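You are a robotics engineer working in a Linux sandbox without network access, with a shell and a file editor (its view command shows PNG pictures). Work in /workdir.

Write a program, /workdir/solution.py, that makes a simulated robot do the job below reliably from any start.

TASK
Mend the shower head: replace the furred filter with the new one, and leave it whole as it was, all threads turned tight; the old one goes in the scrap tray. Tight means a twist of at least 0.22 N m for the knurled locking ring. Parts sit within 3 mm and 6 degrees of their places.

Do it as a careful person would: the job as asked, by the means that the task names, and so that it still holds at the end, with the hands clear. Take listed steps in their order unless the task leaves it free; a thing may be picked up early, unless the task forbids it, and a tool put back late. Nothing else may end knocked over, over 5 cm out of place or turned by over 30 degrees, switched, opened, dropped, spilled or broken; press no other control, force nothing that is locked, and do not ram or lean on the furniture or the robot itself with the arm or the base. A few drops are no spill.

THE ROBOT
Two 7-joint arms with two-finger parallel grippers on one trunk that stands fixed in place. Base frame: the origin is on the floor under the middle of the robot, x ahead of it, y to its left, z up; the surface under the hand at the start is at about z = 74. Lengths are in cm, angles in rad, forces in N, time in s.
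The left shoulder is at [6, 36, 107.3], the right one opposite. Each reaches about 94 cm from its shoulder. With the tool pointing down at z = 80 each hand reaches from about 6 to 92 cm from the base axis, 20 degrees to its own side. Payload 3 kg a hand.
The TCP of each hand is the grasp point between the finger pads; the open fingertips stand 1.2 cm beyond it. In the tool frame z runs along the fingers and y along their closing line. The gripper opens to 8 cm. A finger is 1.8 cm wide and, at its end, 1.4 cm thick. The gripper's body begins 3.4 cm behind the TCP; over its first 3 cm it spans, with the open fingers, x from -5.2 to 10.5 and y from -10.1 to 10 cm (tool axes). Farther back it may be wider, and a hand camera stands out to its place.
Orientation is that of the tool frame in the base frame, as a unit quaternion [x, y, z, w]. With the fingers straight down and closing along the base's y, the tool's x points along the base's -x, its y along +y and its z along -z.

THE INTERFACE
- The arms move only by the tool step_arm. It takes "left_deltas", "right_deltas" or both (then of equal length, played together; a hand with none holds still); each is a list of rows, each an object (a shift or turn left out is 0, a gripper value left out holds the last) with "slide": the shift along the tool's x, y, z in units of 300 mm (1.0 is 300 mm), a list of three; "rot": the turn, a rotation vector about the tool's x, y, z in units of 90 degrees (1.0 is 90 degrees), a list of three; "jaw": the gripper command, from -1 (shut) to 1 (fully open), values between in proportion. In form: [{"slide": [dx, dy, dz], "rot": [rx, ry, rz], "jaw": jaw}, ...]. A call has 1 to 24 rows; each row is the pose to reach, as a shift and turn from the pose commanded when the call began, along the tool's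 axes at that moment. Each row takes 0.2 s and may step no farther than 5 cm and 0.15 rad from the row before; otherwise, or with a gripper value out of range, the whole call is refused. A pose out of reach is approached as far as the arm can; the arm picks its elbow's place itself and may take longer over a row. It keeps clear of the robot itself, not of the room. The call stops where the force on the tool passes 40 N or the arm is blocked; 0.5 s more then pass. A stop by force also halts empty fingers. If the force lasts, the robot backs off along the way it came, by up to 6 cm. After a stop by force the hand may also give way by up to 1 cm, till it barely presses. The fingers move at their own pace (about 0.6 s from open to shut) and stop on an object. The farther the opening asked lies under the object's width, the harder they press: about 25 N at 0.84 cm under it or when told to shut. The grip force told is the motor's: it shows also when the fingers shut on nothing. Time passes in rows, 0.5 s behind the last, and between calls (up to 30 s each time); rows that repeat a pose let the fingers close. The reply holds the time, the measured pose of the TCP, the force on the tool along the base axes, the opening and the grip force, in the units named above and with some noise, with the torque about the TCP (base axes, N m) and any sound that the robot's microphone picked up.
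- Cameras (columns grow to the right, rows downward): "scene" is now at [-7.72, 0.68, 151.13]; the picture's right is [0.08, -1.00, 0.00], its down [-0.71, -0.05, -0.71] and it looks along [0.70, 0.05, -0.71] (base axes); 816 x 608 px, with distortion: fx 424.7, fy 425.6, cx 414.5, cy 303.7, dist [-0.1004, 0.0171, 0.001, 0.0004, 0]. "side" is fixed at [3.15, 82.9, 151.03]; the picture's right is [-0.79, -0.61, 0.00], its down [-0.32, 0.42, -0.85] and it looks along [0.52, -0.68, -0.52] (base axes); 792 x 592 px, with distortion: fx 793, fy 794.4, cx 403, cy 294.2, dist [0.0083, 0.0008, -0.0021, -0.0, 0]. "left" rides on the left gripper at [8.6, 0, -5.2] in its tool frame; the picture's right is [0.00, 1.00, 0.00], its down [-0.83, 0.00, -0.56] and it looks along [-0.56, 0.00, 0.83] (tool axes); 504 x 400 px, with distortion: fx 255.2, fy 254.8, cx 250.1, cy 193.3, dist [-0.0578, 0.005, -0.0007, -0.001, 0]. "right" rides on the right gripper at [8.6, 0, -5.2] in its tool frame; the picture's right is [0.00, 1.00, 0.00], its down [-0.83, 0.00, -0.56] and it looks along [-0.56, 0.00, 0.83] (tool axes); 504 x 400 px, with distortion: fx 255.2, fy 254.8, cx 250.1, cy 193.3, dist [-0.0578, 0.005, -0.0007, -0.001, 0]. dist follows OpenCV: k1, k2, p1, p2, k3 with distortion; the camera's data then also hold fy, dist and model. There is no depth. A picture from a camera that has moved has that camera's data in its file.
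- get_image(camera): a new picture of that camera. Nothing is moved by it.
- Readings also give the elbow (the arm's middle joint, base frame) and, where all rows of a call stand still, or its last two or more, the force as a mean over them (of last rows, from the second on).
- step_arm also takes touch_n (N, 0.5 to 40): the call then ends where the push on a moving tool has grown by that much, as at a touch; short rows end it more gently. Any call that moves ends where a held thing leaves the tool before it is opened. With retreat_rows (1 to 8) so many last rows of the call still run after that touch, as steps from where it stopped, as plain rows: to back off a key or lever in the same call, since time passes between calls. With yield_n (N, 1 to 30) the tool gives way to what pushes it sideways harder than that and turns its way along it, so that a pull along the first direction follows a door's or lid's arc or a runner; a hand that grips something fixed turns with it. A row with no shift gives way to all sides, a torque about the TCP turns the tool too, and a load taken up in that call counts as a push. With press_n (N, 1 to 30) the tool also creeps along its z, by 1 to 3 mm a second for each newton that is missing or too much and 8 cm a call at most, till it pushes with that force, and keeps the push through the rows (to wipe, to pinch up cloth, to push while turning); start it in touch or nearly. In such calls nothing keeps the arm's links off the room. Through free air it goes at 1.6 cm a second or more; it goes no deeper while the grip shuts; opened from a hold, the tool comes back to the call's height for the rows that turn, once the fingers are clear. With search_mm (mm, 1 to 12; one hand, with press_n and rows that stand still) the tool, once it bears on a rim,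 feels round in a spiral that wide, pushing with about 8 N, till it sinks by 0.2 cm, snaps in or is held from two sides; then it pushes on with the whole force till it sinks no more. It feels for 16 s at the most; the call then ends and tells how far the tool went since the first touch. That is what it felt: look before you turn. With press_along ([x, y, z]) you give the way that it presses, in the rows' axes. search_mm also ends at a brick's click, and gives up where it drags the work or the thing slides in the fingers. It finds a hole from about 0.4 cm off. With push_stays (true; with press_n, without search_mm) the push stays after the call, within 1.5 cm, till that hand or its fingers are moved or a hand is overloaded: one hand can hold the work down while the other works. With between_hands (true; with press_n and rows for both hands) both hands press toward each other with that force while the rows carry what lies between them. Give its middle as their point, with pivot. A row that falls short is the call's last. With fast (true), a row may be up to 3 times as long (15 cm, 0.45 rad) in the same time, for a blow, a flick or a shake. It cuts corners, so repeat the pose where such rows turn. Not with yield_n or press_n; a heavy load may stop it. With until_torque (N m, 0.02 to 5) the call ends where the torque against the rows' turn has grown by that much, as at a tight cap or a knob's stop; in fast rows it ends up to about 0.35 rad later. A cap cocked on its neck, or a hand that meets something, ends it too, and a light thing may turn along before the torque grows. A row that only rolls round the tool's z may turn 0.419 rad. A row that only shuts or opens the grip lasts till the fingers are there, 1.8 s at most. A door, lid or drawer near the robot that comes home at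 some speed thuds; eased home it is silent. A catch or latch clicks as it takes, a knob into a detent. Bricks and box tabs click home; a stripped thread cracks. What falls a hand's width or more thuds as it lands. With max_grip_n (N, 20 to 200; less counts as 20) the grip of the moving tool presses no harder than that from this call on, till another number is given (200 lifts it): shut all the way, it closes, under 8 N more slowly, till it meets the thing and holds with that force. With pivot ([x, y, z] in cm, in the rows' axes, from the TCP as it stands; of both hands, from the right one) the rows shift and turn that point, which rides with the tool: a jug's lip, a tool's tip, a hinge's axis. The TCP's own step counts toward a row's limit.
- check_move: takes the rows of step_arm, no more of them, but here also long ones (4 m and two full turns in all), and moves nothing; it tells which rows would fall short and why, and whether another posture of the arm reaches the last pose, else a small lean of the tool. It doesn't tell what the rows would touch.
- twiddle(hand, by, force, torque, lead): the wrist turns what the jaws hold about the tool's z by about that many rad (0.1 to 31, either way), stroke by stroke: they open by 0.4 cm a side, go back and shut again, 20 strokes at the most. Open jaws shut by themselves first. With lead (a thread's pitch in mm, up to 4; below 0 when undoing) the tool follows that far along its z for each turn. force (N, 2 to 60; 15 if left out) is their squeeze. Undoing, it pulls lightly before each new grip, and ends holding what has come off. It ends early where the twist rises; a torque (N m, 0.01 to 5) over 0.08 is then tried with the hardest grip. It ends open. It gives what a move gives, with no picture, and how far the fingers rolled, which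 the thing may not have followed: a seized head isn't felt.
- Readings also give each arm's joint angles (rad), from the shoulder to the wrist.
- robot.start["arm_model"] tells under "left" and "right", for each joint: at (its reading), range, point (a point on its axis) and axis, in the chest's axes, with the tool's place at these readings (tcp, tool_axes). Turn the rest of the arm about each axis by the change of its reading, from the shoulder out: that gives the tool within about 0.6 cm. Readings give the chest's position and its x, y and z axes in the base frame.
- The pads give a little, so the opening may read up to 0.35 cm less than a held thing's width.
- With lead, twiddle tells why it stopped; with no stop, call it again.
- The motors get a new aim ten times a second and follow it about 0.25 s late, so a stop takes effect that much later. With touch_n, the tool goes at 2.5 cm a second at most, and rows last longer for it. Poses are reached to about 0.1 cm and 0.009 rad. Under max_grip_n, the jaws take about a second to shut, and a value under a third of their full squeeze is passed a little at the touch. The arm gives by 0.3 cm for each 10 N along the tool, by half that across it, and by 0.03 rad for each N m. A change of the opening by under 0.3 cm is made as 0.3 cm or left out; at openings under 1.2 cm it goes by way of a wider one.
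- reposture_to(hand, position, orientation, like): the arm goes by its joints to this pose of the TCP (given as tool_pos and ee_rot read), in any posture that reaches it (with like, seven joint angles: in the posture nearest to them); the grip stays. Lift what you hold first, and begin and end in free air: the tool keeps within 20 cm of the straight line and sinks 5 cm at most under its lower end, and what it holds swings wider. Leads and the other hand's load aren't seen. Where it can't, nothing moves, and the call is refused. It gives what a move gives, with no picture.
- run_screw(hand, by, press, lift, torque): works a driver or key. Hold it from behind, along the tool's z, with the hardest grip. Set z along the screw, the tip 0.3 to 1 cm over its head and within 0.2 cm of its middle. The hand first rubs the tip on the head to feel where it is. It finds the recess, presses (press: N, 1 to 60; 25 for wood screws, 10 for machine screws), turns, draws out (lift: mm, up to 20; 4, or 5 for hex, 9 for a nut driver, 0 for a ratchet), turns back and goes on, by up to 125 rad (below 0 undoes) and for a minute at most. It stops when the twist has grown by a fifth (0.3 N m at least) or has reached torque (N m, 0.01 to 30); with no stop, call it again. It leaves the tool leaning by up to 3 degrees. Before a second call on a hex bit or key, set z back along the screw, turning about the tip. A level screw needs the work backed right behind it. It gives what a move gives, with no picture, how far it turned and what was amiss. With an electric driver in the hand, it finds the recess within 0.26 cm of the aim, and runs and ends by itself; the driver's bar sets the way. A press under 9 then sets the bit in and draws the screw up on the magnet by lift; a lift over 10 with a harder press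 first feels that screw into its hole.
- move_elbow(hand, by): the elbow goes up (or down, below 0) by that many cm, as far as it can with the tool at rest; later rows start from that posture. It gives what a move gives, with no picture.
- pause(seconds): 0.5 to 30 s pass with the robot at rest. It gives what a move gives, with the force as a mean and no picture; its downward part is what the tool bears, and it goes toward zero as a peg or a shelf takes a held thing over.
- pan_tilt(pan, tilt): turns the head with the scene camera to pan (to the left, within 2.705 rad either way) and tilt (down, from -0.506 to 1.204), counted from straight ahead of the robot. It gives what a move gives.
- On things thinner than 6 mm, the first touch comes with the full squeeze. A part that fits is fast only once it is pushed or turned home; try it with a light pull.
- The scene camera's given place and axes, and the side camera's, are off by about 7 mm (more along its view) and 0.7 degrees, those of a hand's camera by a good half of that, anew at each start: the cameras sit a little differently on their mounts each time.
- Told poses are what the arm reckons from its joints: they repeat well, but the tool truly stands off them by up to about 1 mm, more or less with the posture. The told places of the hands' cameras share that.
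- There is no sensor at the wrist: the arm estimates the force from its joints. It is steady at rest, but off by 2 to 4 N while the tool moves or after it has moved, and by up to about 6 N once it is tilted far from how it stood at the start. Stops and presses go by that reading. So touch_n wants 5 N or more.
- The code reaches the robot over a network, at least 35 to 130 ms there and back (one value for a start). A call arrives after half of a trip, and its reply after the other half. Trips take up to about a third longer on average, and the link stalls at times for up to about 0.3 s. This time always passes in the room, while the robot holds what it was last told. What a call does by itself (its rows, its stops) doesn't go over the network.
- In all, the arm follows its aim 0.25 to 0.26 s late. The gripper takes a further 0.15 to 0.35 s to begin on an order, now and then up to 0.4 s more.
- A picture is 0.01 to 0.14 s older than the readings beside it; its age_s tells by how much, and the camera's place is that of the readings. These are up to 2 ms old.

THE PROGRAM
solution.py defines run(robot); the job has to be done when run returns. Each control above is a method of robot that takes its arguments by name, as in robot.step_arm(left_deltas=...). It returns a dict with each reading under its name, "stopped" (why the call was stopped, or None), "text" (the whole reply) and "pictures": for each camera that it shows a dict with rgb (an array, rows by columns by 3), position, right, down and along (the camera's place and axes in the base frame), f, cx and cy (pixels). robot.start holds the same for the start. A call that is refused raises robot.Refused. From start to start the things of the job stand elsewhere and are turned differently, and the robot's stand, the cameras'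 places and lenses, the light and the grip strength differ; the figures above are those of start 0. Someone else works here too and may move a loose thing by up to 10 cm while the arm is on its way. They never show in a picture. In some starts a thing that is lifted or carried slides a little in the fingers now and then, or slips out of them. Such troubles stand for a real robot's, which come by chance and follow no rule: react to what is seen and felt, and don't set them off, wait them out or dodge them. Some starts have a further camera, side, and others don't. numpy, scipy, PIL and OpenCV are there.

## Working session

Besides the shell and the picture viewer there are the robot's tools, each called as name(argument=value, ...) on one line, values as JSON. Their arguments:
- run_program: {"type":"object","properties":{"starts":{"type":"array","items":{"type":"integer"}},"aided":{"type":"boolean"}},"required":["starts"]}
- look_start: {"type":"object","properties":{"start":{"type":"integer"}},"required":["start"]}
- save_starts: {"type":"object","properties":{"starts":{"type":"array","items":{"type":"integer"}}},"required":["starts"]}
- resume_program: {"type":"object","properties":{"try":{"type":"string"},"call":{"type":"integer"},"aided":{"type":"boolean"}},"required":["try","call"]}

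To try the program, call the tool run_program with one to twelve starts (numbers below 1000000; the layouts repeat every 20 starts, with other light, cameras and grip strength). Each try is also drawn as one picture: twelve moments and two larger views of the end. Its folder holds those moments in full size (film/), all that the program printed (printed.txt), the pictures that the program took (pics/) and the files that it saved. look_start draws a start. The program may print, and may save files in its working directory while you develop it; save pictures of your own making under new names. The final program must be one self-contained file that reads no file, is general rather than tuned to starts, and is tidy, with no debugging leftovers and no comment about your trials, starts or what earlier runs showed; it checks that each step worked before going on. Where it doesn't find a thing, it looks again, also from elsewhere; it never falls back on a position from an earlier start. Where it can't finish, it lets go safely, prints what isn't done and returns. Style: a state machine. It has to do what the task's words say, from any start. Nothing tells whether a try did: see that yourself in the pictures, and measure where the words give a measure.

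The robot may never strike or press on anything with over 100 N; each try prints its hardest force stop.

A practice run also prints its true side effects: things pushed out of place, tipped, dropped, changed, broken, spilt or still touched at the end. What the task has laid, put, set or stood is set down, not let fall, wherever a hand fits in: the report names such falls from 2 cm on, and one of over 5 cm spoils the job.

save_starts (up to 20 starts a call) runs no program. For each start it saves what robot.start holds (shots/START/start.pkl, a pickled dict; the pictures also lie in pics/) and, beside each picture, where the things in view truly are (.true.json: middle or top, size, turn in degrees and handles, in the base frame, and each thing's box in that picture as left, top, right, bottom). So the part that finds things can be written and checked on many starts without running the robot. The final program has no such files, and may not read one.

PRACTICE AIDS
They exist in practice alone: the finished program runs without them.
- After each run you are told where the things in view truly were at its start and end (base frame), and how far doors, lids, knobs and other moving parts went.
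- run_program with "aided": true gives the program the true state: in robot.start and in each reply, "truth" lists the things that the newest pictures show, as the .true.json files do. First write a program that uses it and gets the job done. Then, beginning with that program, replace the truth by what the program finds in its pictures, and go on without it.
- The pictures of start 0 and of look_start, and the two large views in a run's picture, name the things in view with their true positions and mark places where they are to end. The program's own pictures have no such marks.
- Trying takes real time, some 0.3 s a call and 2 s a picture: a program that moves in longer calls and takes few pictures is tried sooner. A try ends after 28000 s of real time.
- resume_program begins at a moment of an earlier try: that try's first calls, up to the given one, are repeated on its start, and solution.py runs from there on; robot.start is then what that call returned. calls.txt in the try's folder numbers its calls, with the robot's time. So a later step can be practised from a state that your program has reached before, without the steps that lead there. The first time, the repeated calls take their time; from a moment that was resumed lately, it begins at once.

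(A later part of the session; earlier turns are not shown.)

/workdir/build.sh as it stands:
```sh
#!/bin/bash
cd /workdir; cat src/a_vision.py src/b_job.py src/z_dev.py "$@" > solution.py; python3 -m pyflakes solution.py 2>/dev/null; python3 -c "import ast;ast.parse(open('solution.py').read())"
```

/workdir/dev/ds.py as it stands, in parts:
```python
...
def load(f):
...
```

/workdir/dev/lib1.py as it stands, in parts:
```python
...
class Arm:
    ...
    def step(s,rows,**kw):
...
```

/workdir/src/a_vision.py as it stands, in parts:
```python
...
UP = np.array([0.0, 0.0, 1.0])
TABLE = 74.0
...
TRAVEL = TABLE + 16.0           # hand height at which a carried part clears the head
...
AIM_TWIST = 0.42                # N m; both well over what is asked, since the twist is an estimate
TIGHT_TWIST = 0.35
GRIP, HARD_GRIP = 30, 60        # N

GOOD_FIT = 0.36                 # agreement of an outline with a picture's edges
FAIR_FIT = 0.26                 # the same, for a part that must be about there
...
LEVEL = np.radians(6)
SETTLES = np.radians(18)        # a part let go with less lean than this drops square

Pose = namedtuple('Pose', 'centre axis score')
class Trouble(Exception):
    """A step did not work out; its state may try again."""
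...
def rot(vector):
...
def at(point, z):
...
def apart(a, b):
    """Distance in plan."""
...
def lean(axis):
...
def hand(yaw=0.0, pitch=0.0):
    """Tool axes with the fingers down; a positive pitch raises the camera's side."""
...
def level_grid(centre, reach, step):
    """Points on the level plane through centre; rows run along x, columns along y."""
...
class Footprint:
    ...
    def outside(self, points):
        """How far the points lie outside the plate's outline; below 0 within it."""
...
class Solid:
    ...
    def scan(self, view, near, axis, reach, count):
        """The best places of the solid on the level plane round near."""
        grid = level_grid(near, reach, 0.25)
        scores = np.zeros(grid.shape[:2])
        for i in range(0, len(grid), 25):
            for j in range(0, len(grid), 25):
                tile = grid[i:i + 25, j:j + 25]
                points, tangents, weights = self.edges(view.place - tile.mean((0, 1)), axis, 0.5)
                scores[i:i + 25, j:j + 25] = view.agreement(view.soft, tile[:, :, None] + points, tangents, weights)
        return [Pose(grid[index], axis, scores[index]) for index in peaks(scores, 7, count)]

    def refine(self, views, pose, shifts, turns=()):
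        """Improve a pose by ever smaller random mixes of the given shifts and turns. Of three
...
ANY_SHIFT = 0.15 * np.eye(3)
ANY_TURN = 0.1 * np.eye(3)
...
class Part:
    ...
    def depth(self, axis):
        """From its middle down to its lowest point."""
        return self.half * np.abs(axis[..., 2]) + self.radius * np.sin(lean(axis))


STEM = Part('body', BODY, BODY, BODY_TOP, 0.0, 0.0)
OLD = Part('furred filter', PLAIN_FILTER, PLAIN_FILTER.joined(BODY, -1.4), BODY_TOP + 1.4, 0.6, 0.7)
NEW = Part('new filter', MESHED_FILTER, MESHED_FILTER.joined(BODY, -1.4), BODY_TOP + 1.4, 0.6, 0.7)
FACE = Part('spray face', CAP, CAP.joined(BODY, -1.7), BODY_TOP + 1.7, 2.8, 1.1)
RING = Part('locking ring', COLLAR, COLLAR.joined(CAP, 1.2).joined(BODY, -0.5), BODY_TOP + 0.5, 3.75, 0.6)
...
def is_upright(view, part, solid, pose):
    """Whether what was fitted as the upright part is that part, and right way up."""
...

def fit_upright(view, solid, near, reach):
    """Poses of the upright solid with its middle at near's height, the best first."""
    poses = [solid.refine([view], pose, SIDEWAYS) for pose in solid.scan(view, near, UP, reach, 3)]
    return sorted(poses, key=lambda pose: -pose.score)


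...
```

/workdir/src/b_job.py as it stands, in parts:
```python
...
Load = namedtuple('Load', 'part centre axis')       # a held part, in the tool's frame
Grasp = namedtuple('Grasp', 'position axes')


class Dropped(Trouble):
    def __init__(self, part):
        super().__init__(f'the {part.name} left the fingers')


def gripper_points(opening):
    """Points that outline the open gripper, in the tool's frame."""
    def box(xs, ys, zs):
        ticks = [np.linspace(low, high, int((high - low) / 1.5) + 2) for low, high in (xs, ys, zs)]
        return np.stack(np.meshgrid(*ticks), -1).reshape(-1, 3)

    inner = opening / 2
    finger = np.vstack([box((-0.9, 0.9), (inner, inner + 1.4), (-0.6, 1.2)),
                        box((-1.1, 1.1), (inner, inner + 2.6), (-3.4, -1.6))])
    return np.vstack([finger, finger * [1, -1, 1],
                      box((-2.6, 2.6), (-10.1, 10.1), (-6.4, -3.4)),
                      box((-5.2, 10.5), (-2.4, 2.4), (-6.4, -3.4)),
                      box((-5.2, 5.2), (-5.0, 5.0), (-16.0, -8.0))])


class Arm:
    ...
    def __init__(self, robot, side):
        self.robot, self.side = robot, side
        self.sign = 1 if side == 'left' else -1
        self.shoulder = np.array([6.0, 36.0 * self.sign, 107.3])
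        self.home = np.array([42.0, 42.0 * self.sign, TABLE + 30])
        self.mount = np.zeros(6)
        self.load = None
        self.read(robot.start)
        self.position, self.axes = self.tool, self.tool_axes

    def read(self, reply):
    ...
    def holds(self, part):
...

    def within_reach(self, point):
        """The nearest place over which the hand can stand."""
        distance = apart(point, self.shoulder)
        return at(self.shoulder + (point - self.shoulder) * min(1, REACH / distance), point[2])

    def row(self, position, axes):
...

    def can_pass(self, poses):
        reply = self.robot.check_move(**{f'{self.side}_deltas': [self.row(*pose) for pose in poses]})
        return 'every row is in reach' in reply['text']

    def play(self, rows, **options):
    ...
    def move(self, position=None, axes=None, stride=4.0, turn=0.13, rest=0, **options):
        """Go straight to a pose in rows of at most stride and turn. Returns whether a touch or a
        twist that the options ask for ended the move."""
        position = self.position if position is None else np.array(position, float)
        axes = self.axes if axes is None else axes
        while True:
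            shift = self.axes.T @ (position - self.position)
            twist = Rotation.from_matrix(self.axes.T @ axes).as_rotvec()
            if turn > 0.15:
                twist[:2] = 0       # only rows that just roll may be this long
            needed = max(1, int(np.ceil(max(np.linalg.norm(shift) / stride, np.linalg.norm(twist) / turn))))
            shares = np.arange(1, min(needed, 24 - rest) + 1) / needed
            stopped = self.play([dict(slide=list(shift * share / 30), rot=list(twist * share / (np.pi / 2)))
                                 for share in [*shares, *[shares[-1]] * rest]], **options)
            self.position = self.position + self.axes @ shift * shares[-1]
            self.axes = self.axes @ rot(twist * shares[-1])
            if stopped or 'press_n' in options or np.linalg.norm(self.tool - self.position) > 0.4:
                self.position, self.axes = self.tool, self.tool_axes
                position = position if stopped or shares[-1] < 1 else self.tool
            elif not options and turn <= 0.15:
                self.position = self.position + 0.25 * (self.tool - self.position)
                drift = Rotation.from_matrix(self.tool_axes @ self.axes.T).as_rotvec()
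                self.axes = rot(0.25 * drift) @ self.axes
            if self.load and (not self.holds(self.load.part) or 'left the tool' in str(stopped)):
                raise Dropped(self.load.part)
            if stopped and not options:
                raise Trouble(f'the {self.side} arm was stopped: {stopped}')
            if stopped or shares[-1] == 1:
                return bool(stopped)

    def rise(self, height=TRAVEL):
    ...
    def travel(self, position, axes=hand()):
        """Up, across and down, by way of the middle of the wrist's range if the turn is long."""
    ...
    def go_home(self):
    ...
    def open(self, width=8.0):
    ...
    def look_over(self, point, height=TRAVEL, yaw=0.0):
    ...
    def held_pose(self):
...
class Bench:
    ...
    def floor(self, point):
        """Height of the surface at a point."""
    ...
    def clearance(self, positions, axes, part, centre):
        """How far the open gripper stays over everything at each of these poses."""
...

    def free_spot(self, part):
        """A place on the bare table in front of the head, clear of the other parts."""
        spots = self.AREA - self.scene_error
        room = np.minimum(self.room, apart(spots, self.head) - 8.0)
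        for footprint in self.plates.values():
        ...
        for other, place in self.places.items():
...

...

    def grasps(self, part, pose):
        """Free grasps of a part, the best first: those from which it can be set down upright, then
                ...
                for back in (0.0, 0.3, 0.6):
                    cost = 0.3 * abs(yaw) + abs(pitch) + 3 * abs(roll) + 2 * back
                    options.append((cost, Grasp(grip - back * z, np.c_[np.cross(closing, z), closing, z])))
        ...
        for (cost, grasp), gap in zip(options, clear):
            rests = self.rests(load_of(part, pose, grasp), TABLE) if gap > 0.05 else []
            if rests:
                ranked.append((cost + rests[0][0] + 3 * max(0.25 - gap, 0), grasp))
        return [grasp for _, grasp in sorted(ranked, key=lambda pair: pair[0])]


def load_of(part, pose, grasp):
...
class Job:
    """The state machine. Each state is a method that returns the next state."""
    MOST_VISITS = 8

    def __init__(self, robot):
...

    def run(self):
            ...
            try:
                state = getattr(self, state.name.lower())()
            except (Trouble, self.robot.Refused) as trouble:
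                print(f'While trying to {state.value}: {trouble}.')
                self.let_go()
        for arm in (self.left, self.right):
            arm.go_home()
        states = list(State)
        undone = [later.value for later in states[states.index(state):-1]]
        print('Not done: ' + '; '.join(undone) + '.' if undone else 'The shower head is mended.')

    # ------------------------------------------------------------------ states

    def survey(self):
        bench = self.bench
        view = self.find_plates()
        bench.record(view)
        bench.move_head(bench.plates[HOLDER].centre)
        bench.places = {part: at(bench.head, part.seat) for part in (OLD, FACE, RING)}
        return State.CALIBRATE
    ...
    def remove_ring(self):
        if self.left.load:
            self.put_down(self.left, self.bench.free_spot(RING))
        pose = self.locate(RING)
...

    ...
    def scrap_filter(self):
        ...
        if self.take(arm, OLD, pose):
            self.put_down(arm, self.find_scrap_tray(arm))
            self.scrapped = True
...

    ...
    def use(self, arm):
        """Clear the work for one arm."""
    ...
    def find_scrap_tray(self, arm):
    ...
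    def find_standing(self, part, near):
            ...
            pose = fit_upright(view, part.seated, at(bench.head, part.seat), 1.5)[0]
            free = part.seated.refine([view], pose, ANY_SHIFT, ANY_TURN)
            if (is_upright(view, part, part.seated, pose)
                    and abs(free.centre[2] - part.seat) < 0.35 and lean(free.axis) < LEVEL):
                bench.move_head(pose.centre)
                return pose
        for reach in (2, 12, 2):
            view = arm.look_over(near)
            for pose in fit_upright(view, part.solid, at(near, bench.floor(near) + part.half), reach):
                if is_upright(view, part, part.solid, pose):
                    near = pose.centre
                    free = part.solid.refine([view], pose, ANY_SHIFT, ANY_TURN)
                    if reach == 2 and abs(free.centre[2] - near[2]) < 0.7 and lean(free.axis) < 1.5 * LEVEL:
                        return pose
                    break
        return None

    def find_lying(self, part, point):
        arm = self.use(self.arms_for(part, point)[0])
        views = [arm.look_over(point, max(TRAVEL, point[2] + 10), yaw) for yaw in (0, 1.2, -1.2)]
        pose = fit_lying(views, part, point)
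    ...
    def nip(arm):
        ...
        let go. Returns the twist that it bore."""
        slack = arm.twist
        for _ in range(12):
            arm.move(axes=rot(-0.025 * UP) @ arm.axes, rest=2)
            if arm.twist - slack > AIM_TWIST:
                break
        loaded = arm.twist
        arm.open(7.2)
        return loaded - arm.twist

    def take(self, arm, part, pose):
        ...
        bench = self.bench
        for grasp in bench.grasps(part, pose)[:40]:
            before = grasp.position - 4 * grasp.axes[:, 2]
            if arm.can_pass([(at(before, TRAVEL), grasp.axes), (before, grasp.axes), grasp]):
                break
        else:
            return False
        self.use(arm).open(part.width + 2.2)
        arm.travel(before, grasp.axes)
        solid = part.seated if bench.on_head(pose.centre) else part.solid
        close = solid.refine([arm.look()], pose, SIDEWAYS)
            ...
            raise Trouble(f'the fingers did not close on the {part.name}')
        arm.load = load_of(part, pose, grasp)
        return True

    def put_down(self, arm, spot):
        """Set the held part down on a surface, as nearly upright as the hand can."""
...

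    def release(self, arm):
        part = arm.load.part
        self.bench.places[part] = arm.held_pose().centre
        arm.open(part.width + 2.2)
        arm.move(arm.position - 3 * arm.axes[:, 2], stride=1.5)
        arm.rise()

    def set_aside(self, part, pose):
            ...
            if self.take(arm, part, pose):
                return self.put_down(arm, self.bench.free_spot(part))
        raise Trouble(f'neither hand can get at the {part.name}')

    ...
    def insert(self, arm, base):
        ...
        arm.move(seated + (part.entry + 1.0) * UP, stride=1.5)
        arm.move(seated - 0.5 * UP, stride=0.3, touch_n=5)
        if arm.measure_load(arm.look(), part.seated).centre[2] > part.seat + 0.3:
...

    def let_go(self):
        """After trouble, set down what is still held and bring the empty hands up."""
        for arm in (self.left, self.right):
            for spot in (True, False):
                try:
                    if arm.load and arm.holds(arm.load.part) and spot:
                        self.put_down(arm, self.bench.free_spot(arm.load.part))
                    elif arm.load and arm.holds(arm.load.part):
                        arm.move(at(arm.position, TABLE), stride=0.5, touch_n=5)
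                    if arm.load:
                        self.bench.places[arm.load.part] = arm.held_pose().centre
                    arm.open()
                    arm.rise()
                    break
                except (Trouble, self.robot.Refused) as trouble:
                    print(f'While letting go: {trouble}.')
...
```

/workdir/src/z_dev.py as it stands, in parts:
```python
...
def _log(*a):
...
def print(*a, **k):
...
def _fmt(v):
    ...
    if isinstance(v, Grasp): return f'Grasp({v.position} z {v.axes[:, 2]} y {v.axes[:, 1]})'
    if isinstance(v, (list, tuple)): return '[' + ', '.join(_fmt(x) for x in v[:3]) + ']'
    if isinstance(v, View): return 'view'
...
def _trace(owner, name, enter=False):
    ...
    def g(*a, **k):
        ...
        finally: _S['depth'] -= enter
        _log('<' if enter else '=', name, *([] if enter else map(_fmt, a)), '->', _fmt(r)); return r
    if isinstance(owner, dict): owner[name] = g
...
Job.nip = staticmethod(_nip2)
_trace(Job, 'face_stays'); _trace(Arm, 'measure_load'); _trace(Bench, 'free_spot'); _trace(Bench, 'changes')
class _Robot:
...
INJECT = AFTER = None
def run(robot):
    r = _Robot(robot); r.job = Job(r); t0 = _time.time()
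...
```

```bash
cd /workdir && cp -r src src_v31 && python3 - <<'EOF'
import re
p='src/a_vision.py'; s=open(p).read()
def rep(a,b,cnt=1):
    global s
    assert s.count(a)==cnt,(a,s.count(a))
    s=s.replace(a,b)
rep("SETTLES = np.radians(18)        # a part let go with less lean than this drops square\n","")
rep("        grid = level_grid(near, reach, 0.25)\n","        grid = level_grid(near, reach, min(2.2 * np.linalg.norm(view.place - near) / view.focal[0], 0.25))\n")
rep("solid.scan(view, near, UP, reach, 3)]","solid.scan(view, near, UP, reach, 4)]")
rep('''        return self.half * np.abs(axis[..., 2]) + self.radius * np.sin(lean(axis))
''','''        return self.half * np.abs(axis[..., 2]) + self.radius * np.sin(lean(axis))

    def settles(self, on_side):
        """The lean up to which it safely drops square when it is let go."""
        return 0.55 * (np.arctan2(self.half, self.radius) if on_side else np.arctan2(self.radius, self.half))
''')
open(p,'w').write(s)

p='src/b_job.py'; s=open(p).read()
rep("Grasp = namedtuple('Grasp', 'position axes')\n","Grasp = namedtuple('Grasp', 'position axes')        # a pose of the hand\n")
rep("(-16.0, -8.0))])","(-26.0, -8.0))])")
rep('''        self.load = None
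        self.read(robot.start)
''','''        self.load = None
        self.tried = []             # poses that have not worked for the step at hand
        self.read(robot.start)
''')
rep('''    def can_pass(self, poses):
        reply = self.robot.check_move(**{f'{self.side}_deltas': [self.row(*pose) for pose in poses]})
        return 'every row is in reach' in reply['text']
''','''    def choose(self, poses, approach):
        """The first pose, unlike those already tried, that the arm can reach from above and then
        from so far back along the fingers; None if there is none."""
        for pose in poses:
            if any(np.abs(pose.axes - axes).max() < 0.2 and apart(pose.position, position) < 2
                   for position, axes in self.tried):
                continue
            self.tried.append(pose)
            before = pose.position - approach * pose.axes[:, 2]
            rows = [self.row(position, pose.axes) for position in (at(before, TRAVEL), before, pose.position)]
            if 'every row is in reach' in self.robot.check_move(**{f'{self.side}_deltas': rows})['text']:
                return pose
        self.tried.clear()
        return None
''')
rep('''            if stopped or 'press_n' in options or np.linalg.norm(self.tool - self.position) > 0.4:
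                self.position, self.axes = self.tool, self.tool_axes
                position = position if stopped or shares[-1] < 1 else self.tool
            elif''','''            short = np.linalg.norm(self.tool - self.position)
            if stopped or 'press_n' in options or short > 0.4:
                self.position, self.axes = self.tool, self.tool_axes
            elif''')
rep('''            if stopped or shares[-1] == 1:
                return bool(stopped)
''','''            if not stopped and 'press_n' not in options and short > (1.0 if position[2] < TRAVEL else 5.0):
                raise Trouble(f'the {self.side} arm falls short by {short:.0f} cm')
            if stopped or shares[-1] == 1:
                return bool(stopped)
''')
a=s.index("    def free_spot(self, part):"); b=s.index("    def grasps(self, part, pose):")
s=s[:a]+'''    def free_spots(self, part):
        """Places on the bare table in front of the head, clear of the other parts, the best first."""
        spots = self.AREA[::5, ::5].reshape(-1, 3) - self.scene_error
        room = np.minimum(self.room[::5, ::5].ravel(), apart(spots, self.head) - 8.0)
        for footprint in self.plates.values():
            room = np.minimum(room, footprint.outside(spots))
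        for other, place in self.places.items():
            if other is not part:
                room = np.minimum(room, apart(spots, place) - 5.0)
        wanted = np.array([min(self.head[0] - 16, 50), 0.5 * self.head[1] + 3])
        cost = (apart(spots, wanted) + 10 * np.maximum(7.0 - room, 0) + 5 * np.maximum(41 - spots[:, 0], 0)
                + 100 * (spots[:, 0] > self.head[0] - 6))
        return spots[np.argsort(cost)[:16]]

    @staticmethod
    def tilts(load):
        """Ways to let go of a held part so that it settles square: (cost, the hand's pitch, its
        height), the best first. Upright is best, then on its side, from where it can be stood up."""
        part, options = load.part, []
        outline = gripper_points(part.width)
        for pitch in np.arange(-12, 24) * 0.05:
            axes = hand(0, pitch)
            axis = axes @ load.axis
            quarters = round(lean(axis) / (np.pi / 2))
            miss = abs(lean(axis) - quarters * np.pi / 2)
            height = part.depth(axis) - axes[2] @ load.centre
            if miss < part.settles(quarters == 1) and height + (outline @ axes[2]).min() > 0.15:
                options.append((10 * quarters * (part is not OLD) + 4 * miss + 0.2 * abs(pitch), pitch, height))
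        return sorted(options)

    def rests(self, load, spots, side):
        """Free poses in which to set a held part down, the best first. A steeply pitched hand leans
        to its arm's own side, and a part left on its side should not point away from the robot."""
        options = []
        for cost, pitch, height in self.tilts(load):
            for yaw in (0, 0.8, -0.8, 1.3, -1.3, 1.7, -1.7):
                axes = hand(yaw, pitch)
                awkward = abs(yaw - 1.3 * side * (pitch > STEEP)) + 10 * max(axes[0] @ load.axis - 0.3, 0)
                for rank, spot in enumerate(spots):
                    pose = Grasp(at(spot - axes @ load.centre, spot[2] + height), axes)
                    options.append((cost + 0.5 * awkward + 0.05 * rank, pose))
        return (pose for _, pose in sorted(options, key=lambda option: option[0])
                if self.clearance(pose.position[None], pose.axes[None], load.part, spots[0])[0] > 0.05)

'''+s[b:]
rep("cost = 0.3 * abs(yaw) + abs(pitch) + 3 * abs(roll) + 2 * back","cost = 0.3 * abs(yaw) + abs(pitch) + 25 * (abs(pitch) > STEEP) + 3 * abs(roll) + 2 * back")
rep('''            rests = self.rests(load_of(part, pose, grasp), TABLE) if gap > 0.05 else []
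            if rests:
                ranked.append((cost + rests[0][0] + 3 * max(0.25 - gap, 0), grasp))
        return [grasp for _, grasp in sorted(ranked, key=lambda pair: pair[0])]
''','''            tilts = self.tilts(load_of(part, pose, grasp)) if gap > 0.05 else []
            if tilts:
                ranked.append((cost + tilts[0][0] + 3 * max(0.25 - gap, 0), grasp))
        return [grasp for _, grasp in sorted(ranked, key=lambda option: option[0])]
''')
rep("    MOST_VISITS = 8\n","    MOST_VISITS = 14\n")
rep('''            try:
                state = getattr(self, state.name.lower())()
            except (Trouble, self.robot.Refused) as trouble:
                print(f'While trying to {state.value}: {trouble}.')
                self.let_go()
        for arm in (self.left, self.right):
            arm.go_home()
''','''            following = self.attempt(state.value, getattr(self, state.name.lower()))
            if following is None:
                self.let_go()
            state = following or state
        for arm in (self.left, self.right):
            self.attempt('draw the hands back', arm.go_home)
''')
rep('''else 'The shower head is mended.')
''','''else 'The shower head is mended.')

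    def attempt(self, aim, step, *arguments, **options):
        """What a step returns, or None after trouble."""
        try:
            return step(*arguments, **options)
        except (Trouble, self.robot.Refused) as trouble:
            print(f'While trying to {aim}: {trouble}.')
            return None
''')
rep("self.put_down(self.left, self.bench.free_spot(RING))","self.put_down(self.left)")
rep("self.put_down(arm, self.find_scrap_tray(arm))","self.put_down(arm, [self.find_scrap_tray(arm)])")
rep('''        for reach in (2, 12, 2):
            view = arm.look_over(near)
            for pose in fit_upright(view, part.solid, at(near, bench.floor(near) + part.half), reach):
                if is_upright(view, part, part.solid, pose):
                    near = pose.centre
                    free = part.solid.refine([view], pose, ANY_SHIFT, ANY_TURN)
                    if reach == 2 and abs(free.centre[2] - near[2]) < 0.7 and lean(free.axis) < 1.5 * LEVEL:
                        return pose
                    break
        return None
''','''        view = arm.look_over(near)
        for reach in (2, 12, 2):
            poses = fit_upright(view, part.solid, at(near, bench.floor(near) + part.half), reach)
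            pose = next((pose for pose in poses if is_upright(view, part, part.solid, pose)), None)
            if reach == 2 and pose and stands_level(view, part.solid, pose, 0.7, 1.5 * LEVEL):
                return pose
            if reach == 12 and pose is None:
                break
            if reach == 12:
                near = pose.centre
                view = arm.look_over(near)
        return None
''')
rep('''            free = part.seated.refine([view], pose, ANY_SHIFT, ANY_TURN)
            if (is_upright(view, part, part.seated, pose)
                    and abs(free.centre[2] - part.seat) < 0.35 and lean(free.axis) < LEVEL):
''','''            if is_upright(view, part, part.seated, pose) and stands_level(view, part.seated, pose, 0.35, LEVEL):
''')
rep('''        slack = arm.twist
        for _ in range(12):
            arm.move(axes=rot(-0.025 * UP) @ arm.axes, rest=2)
            if arm.twist - slack > AIM_TWIST:
                break
        loaded = arm.twist
''','''        slack, borne = arm.twist, 0
        for _ in range(14):
            arm.move(axes=rot(-0.025 * UP) @ arm.axes, rest=2)
            borne += arm.twist - slack > AIM_TWIST
            if borne == 3:
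                break
        loaded = arm.twist
''')
rep('''        for grasp in bench.grasps(part, pose)[:40]:
            before = grasp.position - 4 * grasp.axes[:, 2]
            if arm.can_pass([(at(before, TRAVEL), grasp.axes), (before, grasp.axes), grasp]):
                break
        else:
            return False
        self.use(arm).open(part.width + 2.2)
        arm.travel(before, grasp.axes)
''','''        grasp = arm.choose(bench.grasps(part, pose), 4)
        if grasp is None:
            return False
        self.use(arm).open(part.width + 2.2)
        arm.travel(grasp.position - 4 * grasp.axes[:, 2], grasp.axes)
''')
rep('''        arm.load = load_of(part, pose, grasp)
        return True
''','''        arm.load = load_of(part, pose, grasp)
        arm.tried.clear()
        return True
''')
a=s.index("    def put_down(self, arm, spot):"); b=s.index("    def release(self, arm):")
s=s[:a]+'''    def put_down(self, arm, spots=None):
        """Set the held part down at one of the spots, or else on the bare table, as nearly upright
        as the hand can."""
        part = arm.load.part
        arm.rise()
        rest = arm.choose(self.bench.rests(arm.load, spots or self.bench.free_spots(part), arm.sign), 3)
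        if rest is None:
            raise Trouble(f'the hand cannot set the {part.name} down')
        arm.travel(rest.position + 2.0 * UP, rest.axes)
        arm.move(rest.position - 0.6 * UP, stride=0.2, touch_n=5)
        self.release(arm)

'''+s[b:]
rep('''        arm.open(part.width + 2.2)
        arm.move(arm.position - 3''','''        arm.tried.clear()
        arm.open(part.width + 2.2)
        arm.move(arm.position - 3''')
rep("return self.put_down(arm, self.bench.free_spot(part))","return self.put_down(arm)")
rep("self.put_down(arm, self.bench.free_spot(part))","self.put_down(arm)")
rep("arm.move(seated - 0.5 * UP, stride=0.3, touch_n=5)","arm.move(seated - 0.5 * UP, stride=0.2, touch_n=5)")
a=s.index("    def let_go(self):"); b=s.index("def run(robot):")
s=s[:a]+'''    def let_go(self):
        """After trouble, set down what is still held, at worst right where the hand is, and bring
        the empty hands up."""
        for arm in (self.left, self.right):
            if arm.carries():
                self.attempt('set it down', self.put_down, arm)
            if arm.carries():
                self.attempt('lower it', arm.move, at(arm.position, TABLE), stride=0.4, touch_n=5)
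            if arm.load:
                self.bench.places[arm.load.part] = arm.held_pose().centre
            self.attempt('open the hand', arm.open)
            self.attempt('raise the hand', arm.rise)


'''+s[b:]
rep('''    def within_reach(self, point):''','''    def carries(self):
        return self.load is not None and self.holds(self.load.part)

    def within_reach(self, point):''')
rep("if self.load and (not self.holds(self.load.part) or 'left the tool' in str(stopped)):\n                raise Dropped(self.load.part)","if self.load and (not self.carries() or 'left the tool' in str(stopped)):\n                raise Trouble(f'the {self.load.part.name} left the fingers')")
rep('''class Dropped(Trouble):
    def __init__(self, part):
        super().__init__(f'the {part.name} left the fingers')


''','')
open(p,'w').write(s)

p='src/a_vision.py'; s=open(p).read()
rep('''def fit_upright(view, solid, near, reach):''','''def stands_level(view, solid, pose, rise, tilt):
    """Whether the fit keeps its height and its lean within these bounds once they are left free."""
    free = solid.refine([view], pose, ANY_SHIFT, ANY_TURN)
    return abs(free.centre[2] - pose.centre[2]) < rise and lean(free.axis) < tilt


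def fit_upright(view, solid, near, reach):''')
rep("GRIP, HARD_GRIP = 30, 60        # N\n","GRIP, HARD_GRIP = 30, 60        # N\nSTEEP = 0.55                    # a pitch of the hand that needs much room\n")
open(p,'w').write(s)

p='src/z_dev.py'; s=open(p).read()
rep("_trace(Bench, 'free_spot'); ","_trace(Arm, 'choose'); _trace(globals(), 'stands_level'); ")
rep("    if isinstance(v, (list, tuple)): return","    if hasattr(v, 'gi_frame'): return ''\n    if isinstance(v, (list, tuple)): return")
rep("_log('<' if enter else '=', name, *([] if enter else map(_fmt, a))","_log('<' if enter else '=', name, *([] if enter or name == 'choose' else map(_fmt, a))")
open(p,'w').write(s)
EOF
./build.sh; grep -n "left the fingers\|Dropped\|place\b" runs/031*/*33*/log.txt 2>/dev/null | head -5; ls runs/031* | head -20; cat dev/undo.py; sed -n 1,40p dev/ds.py
```

```text
runs/031_start15:
001.pkl
002.pkl
003.pkl
004.pkl
005.pkl
006.pkl
007.pkl
008.pkl
009.pkl
010.pkl
011.pkl
012.pkl
013.pkl
014.pkl
015.pkl
016.pkl
017.pkl
018.pkl
019.pkl
def AFTER(job, robot):
    arm = job.left
    if job.reach_ring(arm, 0.0) is None: return
    arm.shut(60)
    p = arm.position.copy(); y = arm.yaw; out = [robot.pause(seconds=0.5)['left_moment'][2]]
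    for k in range(36):
        y += 0.012
        r = robot.step_arm(left_deltas=[arm.row(p, hand(y))] * 2); arm.read(r)
        arm.position, arm.axes = p, hand(y)
        out.append(r['left_moment'][2])
    _log('UNDO', out); _print('undo peak', round(np.median(out) - min(out), 2))
import pickle,glob,cv2,numpy as np,os
def load(f):
    d=pickle.load(open(f,'rb'))
    if d['rgb'].ndim!=3: d['rgb']=cv2.imdecode(d['rgb'],1)
    d['file']=f
    return d
def tru(d,name):
    for t in d.get('truth') or []:
        if t['name']==name and 'centre' in t: return t
FACE,RING,OLD,NEW,BODY,HOLDER='spray face','knurled locking ring','furred filter','new filter','shower head body','shower head holder'
```

```bash
cd /workdir && cat > dev/drop.py <<'EOF'
_D = dict(rng=None, done=set(), plan={})
def INJECT(s, k):
    if _D['rng'] is None: _D['rng'] = np.random.default_rng(int(abs(s.start['left_tool_pos'][0] * 1000 + s.start['right_tool_pos'][1] * 77)))
    side = 'left' if 'left_deltas' in k else 'right'
    arm = getattr(s.job, side); rows = k[side + '_deltas']
    if not arm.load or len(k) > 1 or 'slide' not in rows[0] or len(rows) < 2: return k
    key = (arm.load.part.name, s.job.scrapped)
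    if key in _D['done']: return k
    left = _D['plan'].setdefault(key, int(_D['rng'].integers(2, 14))) - len(rows)
    _D['plan'][key] = left
    if left > 0: return k
    _D['done'].add(key)
    cut = max(len(rows) + left, 1)
    _log('INJECT DROP', key)
    return {side + '_deltas': rows[:cut] + [dict(rows[cut - 1], jaw=min((arm.load.part.width + 1.0) / 4 - 1, 1))] * 2}
EOF
./build.sh dev/drop.py
```

```text
(no output)
```

run_program(starts=[35,36,37,38], aided=true)

```text
start 35: the program ran to its end; ended at 672 s after 387 calls; force stops 0; side effects: shower old was dropped, not set down; picture: runs/032_start35/film.png
truly, at the start (base frame, cm): shower head holder middle [54.6, -4.7, 75.8], turned -126.0 degrees; shower head body middle [54.6, -4.7, 79.2], turned -126.0 degrees; new filter middle [63.2, 16.2, 75.8], turned -87.0 degrees; spray face middle [54.6, -4.7, 83.7], turned -126.0 degrees; knurled locking ring middle [54.6, -4.7, 81.9], turned -126.0 degrees; scrap tray top [57.4, -32.8, 74.4], turned -57.0 degrees; spares tray middle [63.2, 16.2, 74.6], turned -87.0 degrees; scrap tray middle [57.4, -32.8, 75.2], turned -57.0 degrees
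truly, at the end (base frame, cm): shower head holder middle [54.6, -4.7, 75.8], turned -126.0 degrees; shower head body middle [54.6, -4.7, 79.2], turned -125.0 degrees; new filter middle [62.2, 37.3, 75.4], turned 85.0 degrees; spray face middle [41.9, -13.0, 75.7], turned -126.0 degrees; knurled locking ring middle [41.9, 4.5, 74.8], turned -53.0 degrees; furred filter middle [68.4, -45.1, 75.5], turned -148.0 degrees; scrap tray top [57.4, -32.8, 74.4], turned -57.0 degrees; scrap tray middle [57.4, -32.8, 75.2], turned -57.0 degrees; guest towel middle [64.4, -63.5, 76.4], its own corners [[52.7, -59.5, 74.7], [54.3, -69.9, 74.7], [75.0, -69.9, 76.5], [76.9, -57.6, 78.9]], 26% lying open; laundry tub middle [64.5, -63.7, 77.2], turned -90.0 degrees; spares tray middle [63.2, 16.2, 74.6], turned -87.0 degrees
While trying to set the locking ring aside: the locking ring left the fingers.
While trying to set the spray face aside: the spray face left the fingers.
While trying to put the furred filter in the scrap tray: the furred filter left the fingers.
Searching for the furred filter.
While trying to fit the new filter: the new filter left the fingers.
Searching for the new filter.
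While trying to fit the new filter: neither hand can get at the new filter.
Searching for the new filter.
While trying to fit the new filter: the left arm falls short by 11 cm.
Searching for the new filter.
While trying to fit the new filter: the left arm falls short by 12 cm.
Searching for the new filter.
While trying to fit the new filter: the left arm falls short by 11 cm.
Searching for the new filter.
While trying to fit the new filter: neither hand can get at the new filter.
Searching for the new filter.
While trying to fit the new filter: neither hand can get at the new filter.
Searching for the new filter.
While trying to fit the new filter: neither hand can get at the new filter.
Searching for the new filter.
While trying to fit the new filter: neither hand can get at the new filter.
Searching for the new filter.
While trying to fit the new filter: the left arm falls short by 12 cm.
Searching for the new filter.
While trying to fit the new filter: neither hand can get at the new filter.
Searching for the new filter.
While trying to fit the new filter: the new filter is no longer where it was seen.
Searching for the new filter.
While trying to fit the new filter: neither hand can get at the new filter.
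Searching for the new filter.
While trying to fit the new filter: neither hand can get at the new filter.
Not done: fit the new filter; fit the spray face; put the locking ring on; turn the locking ring tight; check the closed head.
t 671.8 real 666

start 36: the program ran to its end; ended at 453 s after 303 calls; force stops 0; side effects: none; picture: runs/032_start36/film.png
truly, at the start (base frame, cm): shower head holder middle [58.2, -6.3, 75.8], turned -19.0 degrees; shower head body middle [58.2, -6.3, 79.2], turned -19.0 degrees; new filter middle [63.0, 27.4, 75.8], turned -82.0 degrees; spray face middle [58.2, -6.3, 83.7], turned -19.0 degrees; knurled locking ring middle [58.2, -6.3, 81.9], turned -19.0 degrees; scrap tray top [57.8, -25.1, 74.4], turned -117.0 degrees; scrap tray middle [57.8, -25.1, 75.2], turned -117.0 degrees; spares tray middle [63.0, 27.4, 74.6], turned -82.0 degrees; guest towel middle [64.4, -53.5, 76.4], its own corners [[52.7, -49.5, 74.7], [54.3, -59.9, 74.7], [75.1, -59.9, 76.5], [76.9, -47.5, 78.9]], 26% lying open; laundry tub middle [64.5, -53.7, 77.2], turned -90.0 degrees; shower head leaflet middle [88.9, -10.5, 87.3], turned -93.0 degrees
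truly, at the end (base frame, cm): shower head holder middle [58.3, -6.3, 75.8], turned -20.0 degrees; shower head body middle [58.3, -6.3, 79.2], turned -20.0 degrees; new filter middle [58.3, -6.2, 83.4], turned -47.0 degrees; spray face middle [58.4, -6.3, 83.7], turned -15.0 degrees; knurled locking ring middle [58.3, -6.3, 81.9], turned 8.0 degrees; furred filter middle [56.4, -20.8, 75.9], turned 18.0 degrees; scrap tray top [57.8, -25.1, 74.4], turned -117.0 degrees; guest towel middle [64.4, -53.5, 76.4], its own corners [[52.7, -49.5, 74.7], [54.3, -59.9, 74.7], [75.1, -59.9, 76.5], [76.9, -47.5, 78.9]], 26% lying open; scrap tray middle [57.8, -25.1, 75.2], turned -117.0 degrees; laundry tub middle [64.5, -53.7, 77.2], turned -90.0 degrees; spares tray middle [63.0, 27.4, 74.6], turned -82.0 degrees
While trying to set the locking ring aside: the locking ring left the fingers.
While trying to set the spray face aside: the spray face left the fingers.
While trying to put the furred filter in the scrap tray: the furred filter left the fingers.
Searching for the furred filter.
While trying to fit the new filter: the new filter left the fingers.
nip 0.65 0.35
The shower head is mended.
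t 452.7 real 522

start 37: the program ran to its end; ended at 527 s after 346 calls; force stops 0; side effects: none; picture: runs/032_start37/film.png
truly, at the start (base frame, cm): shower head holder middle [69.4, -3.0, 75.8], turned -142.0 degrees; shower head body middle [69.4, -3.0, 79.2], turned -142.0 degrees; new filter middle [63.6, 26.3, 75.8], turned -91.0 degrees; spray face middle [69.4, -3.0, 83.7], turned -142.0 degrees; knurled locking ring middle [69.4, -3.0, 81.9], turned -142.0 degrees; scrap tray top [68.9, -27.5, 74.4], turned -86.0 degrees; spares tray middle [63.6, 26.3, 74.6], turned -91.0 degrees; scrap tray middle [68.9, -27.5, 75.2], turned -86.0 degrees; guest towel middle [64.4, -53.5, 76.4], its own corners [[52.7, -49.5, 74.7], [54.3, -59.9, 74.7], [75.0, -59.9, 76.5], [76.9, -47.6, 78.9]], 26% lying open; shower head leaflet middle [89.4, -0.1, 87.3], turned -90.0 degrees; laundry tub middle [64.5, -53.7, 77.2], turned -90.0 degrees
truly, at the end (base frame, cm): shower head holder middle [69.4, -3.0, 75.8], turned -143.0 degrees; shower head body middle [69.4, -3.0, 79.2], turned -143.0 degrees; new filter middle [69.4, -3.1, 83.4], turned -123.0 degrees; spray face middle [69.4, -3.1, 83.7], turned -136.0 degrees; knurled locking ring middle [69.4, -3.0, 81.9], turned -82.0 degrees; furred filter middle [68.8, -27.6, 75.8], turned -99.0 degrees; scrap tray top [68.9, -27.5, 74.4], turned -86.0 degrees; guest towel middle [64.4, -53.5, 76.4], its own corners [[52.7, -49.5, 74.7], [54.3, -59.9, 74.7], [75.0, -59.9, 76.5], [76.9, -47.6, 78.9]], 26% lying open; laundry tub middle [64.5, -53.7, 77.2], turned -90.0 degrees; spares tray middle [63.6, 26.3, 74.6], turned -91.0 degrees; scrap tray middle [68.9, -27.5, 75.2], turned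 -86.0 degrees
While trying to set the locking ring aside: the locking ring left the fingers.
While trying to set the spray face aside: the spray face left the fingers.
Searching for the furred filter.
While trying to put the furred filter in the scrap tray: the furred filter left the fingers.
Searching for the furred filter.
While trying to fit the new filter: the new filter is no longer where it was seen.
While trying to fit the new filter: the new filter left the fingers.
While trying to fit the spray face: the spray face left the fingers.
While trying to put the locking ring on: the locking ring left the fingers.
nip 0.61 0.13
The shower head is mended.
t 527.2 real 589

start 38: the program ran to its end; ended at 644 s after 423 calls; force stops 0; side effects: none; picture: runs/032_start38/film.png
truly, at the start (base frame, cm): shower head holder middle [77.8, 1.8, 75.8], turned -121.0 degrees; shower head body middle [77.8, 1.8, 79.2], turned -121.0 degrees; new filter middle [69.5, 24.4, 75.8], turned -106.0 degrees; spray face middle [77.8, 1.8, 83.7], turned -121.0 degrees; knurled locking ring middle [77.8, 1.8, 81.9], turned -121.0 degrees; scrap tray top [68.2, -17.1, 74.4], turned -88.0 degrees; spares tray middle [69.5, 24.4, 74.6], turned -106.0 degrees; scrap tray middle [68.2, -17.1, 75.2], turned -88.0 degrees
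truly, at the end (base frame, cm): shower head holder middle [77.8, 1.9, 75.8], turned -119.0 degrees; shower head body middle [77.8, 1.9, 79.2], turned -123.0 degrees; new filter middle [77.8, 1.9, 83.4], turned -116.0 degrees; spray face middle [77.8, 2.0, 83.7], turned -124.0 degrees; knurled locking ring middle [77.8, 1.9, 81.9], turned -87.0 degrees; furred filter middle [68.1, -17.2, 75.8], turned -169.0 degrees; scrap tray top [68.2, -17.2, 74.4], turned -88.0 degrees; guest towel middle [74.4, -53.5, 76.4], its own corners [[62.7, -49.5, 74.7], [64.3, -59.9, 74.7], [85.1, -59.9, 76.5], [86.9, -47.5, 78.9]], 26% lying open; spares tray middle [69.5, 24.4, 74.6], turned -106.0 degrees; laundry tub middle [74.5, -53.7, 77.2], turned -90.0 degrees
While trying to set the locking ring aside: the locking ring left the fingers.
While trying to set the spray face aside: the spray face left the fingers.
While trying to put the furred filter in the scrap tray: the fingers did not close on the furred filter.
While trying to put the furred filter in the scrap tray: the fingers did not close on the furred filter.
While trying to put the furred filter in the scrap tray: the fingers did not close on the furred filter.
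While trying to put the furred filter in the scrap tray: the furred filter left the fingers.
Searching for the furred filter.
While trying to fit the new filter: the new filter left the fingers.
While trying to fit the spray face: the spray face left the fingers.
While trying to put the locking ring on: the locking ring left the fingers.
nip 0.55 0.15
The shower head is mended.
t 643.5 real 723
```

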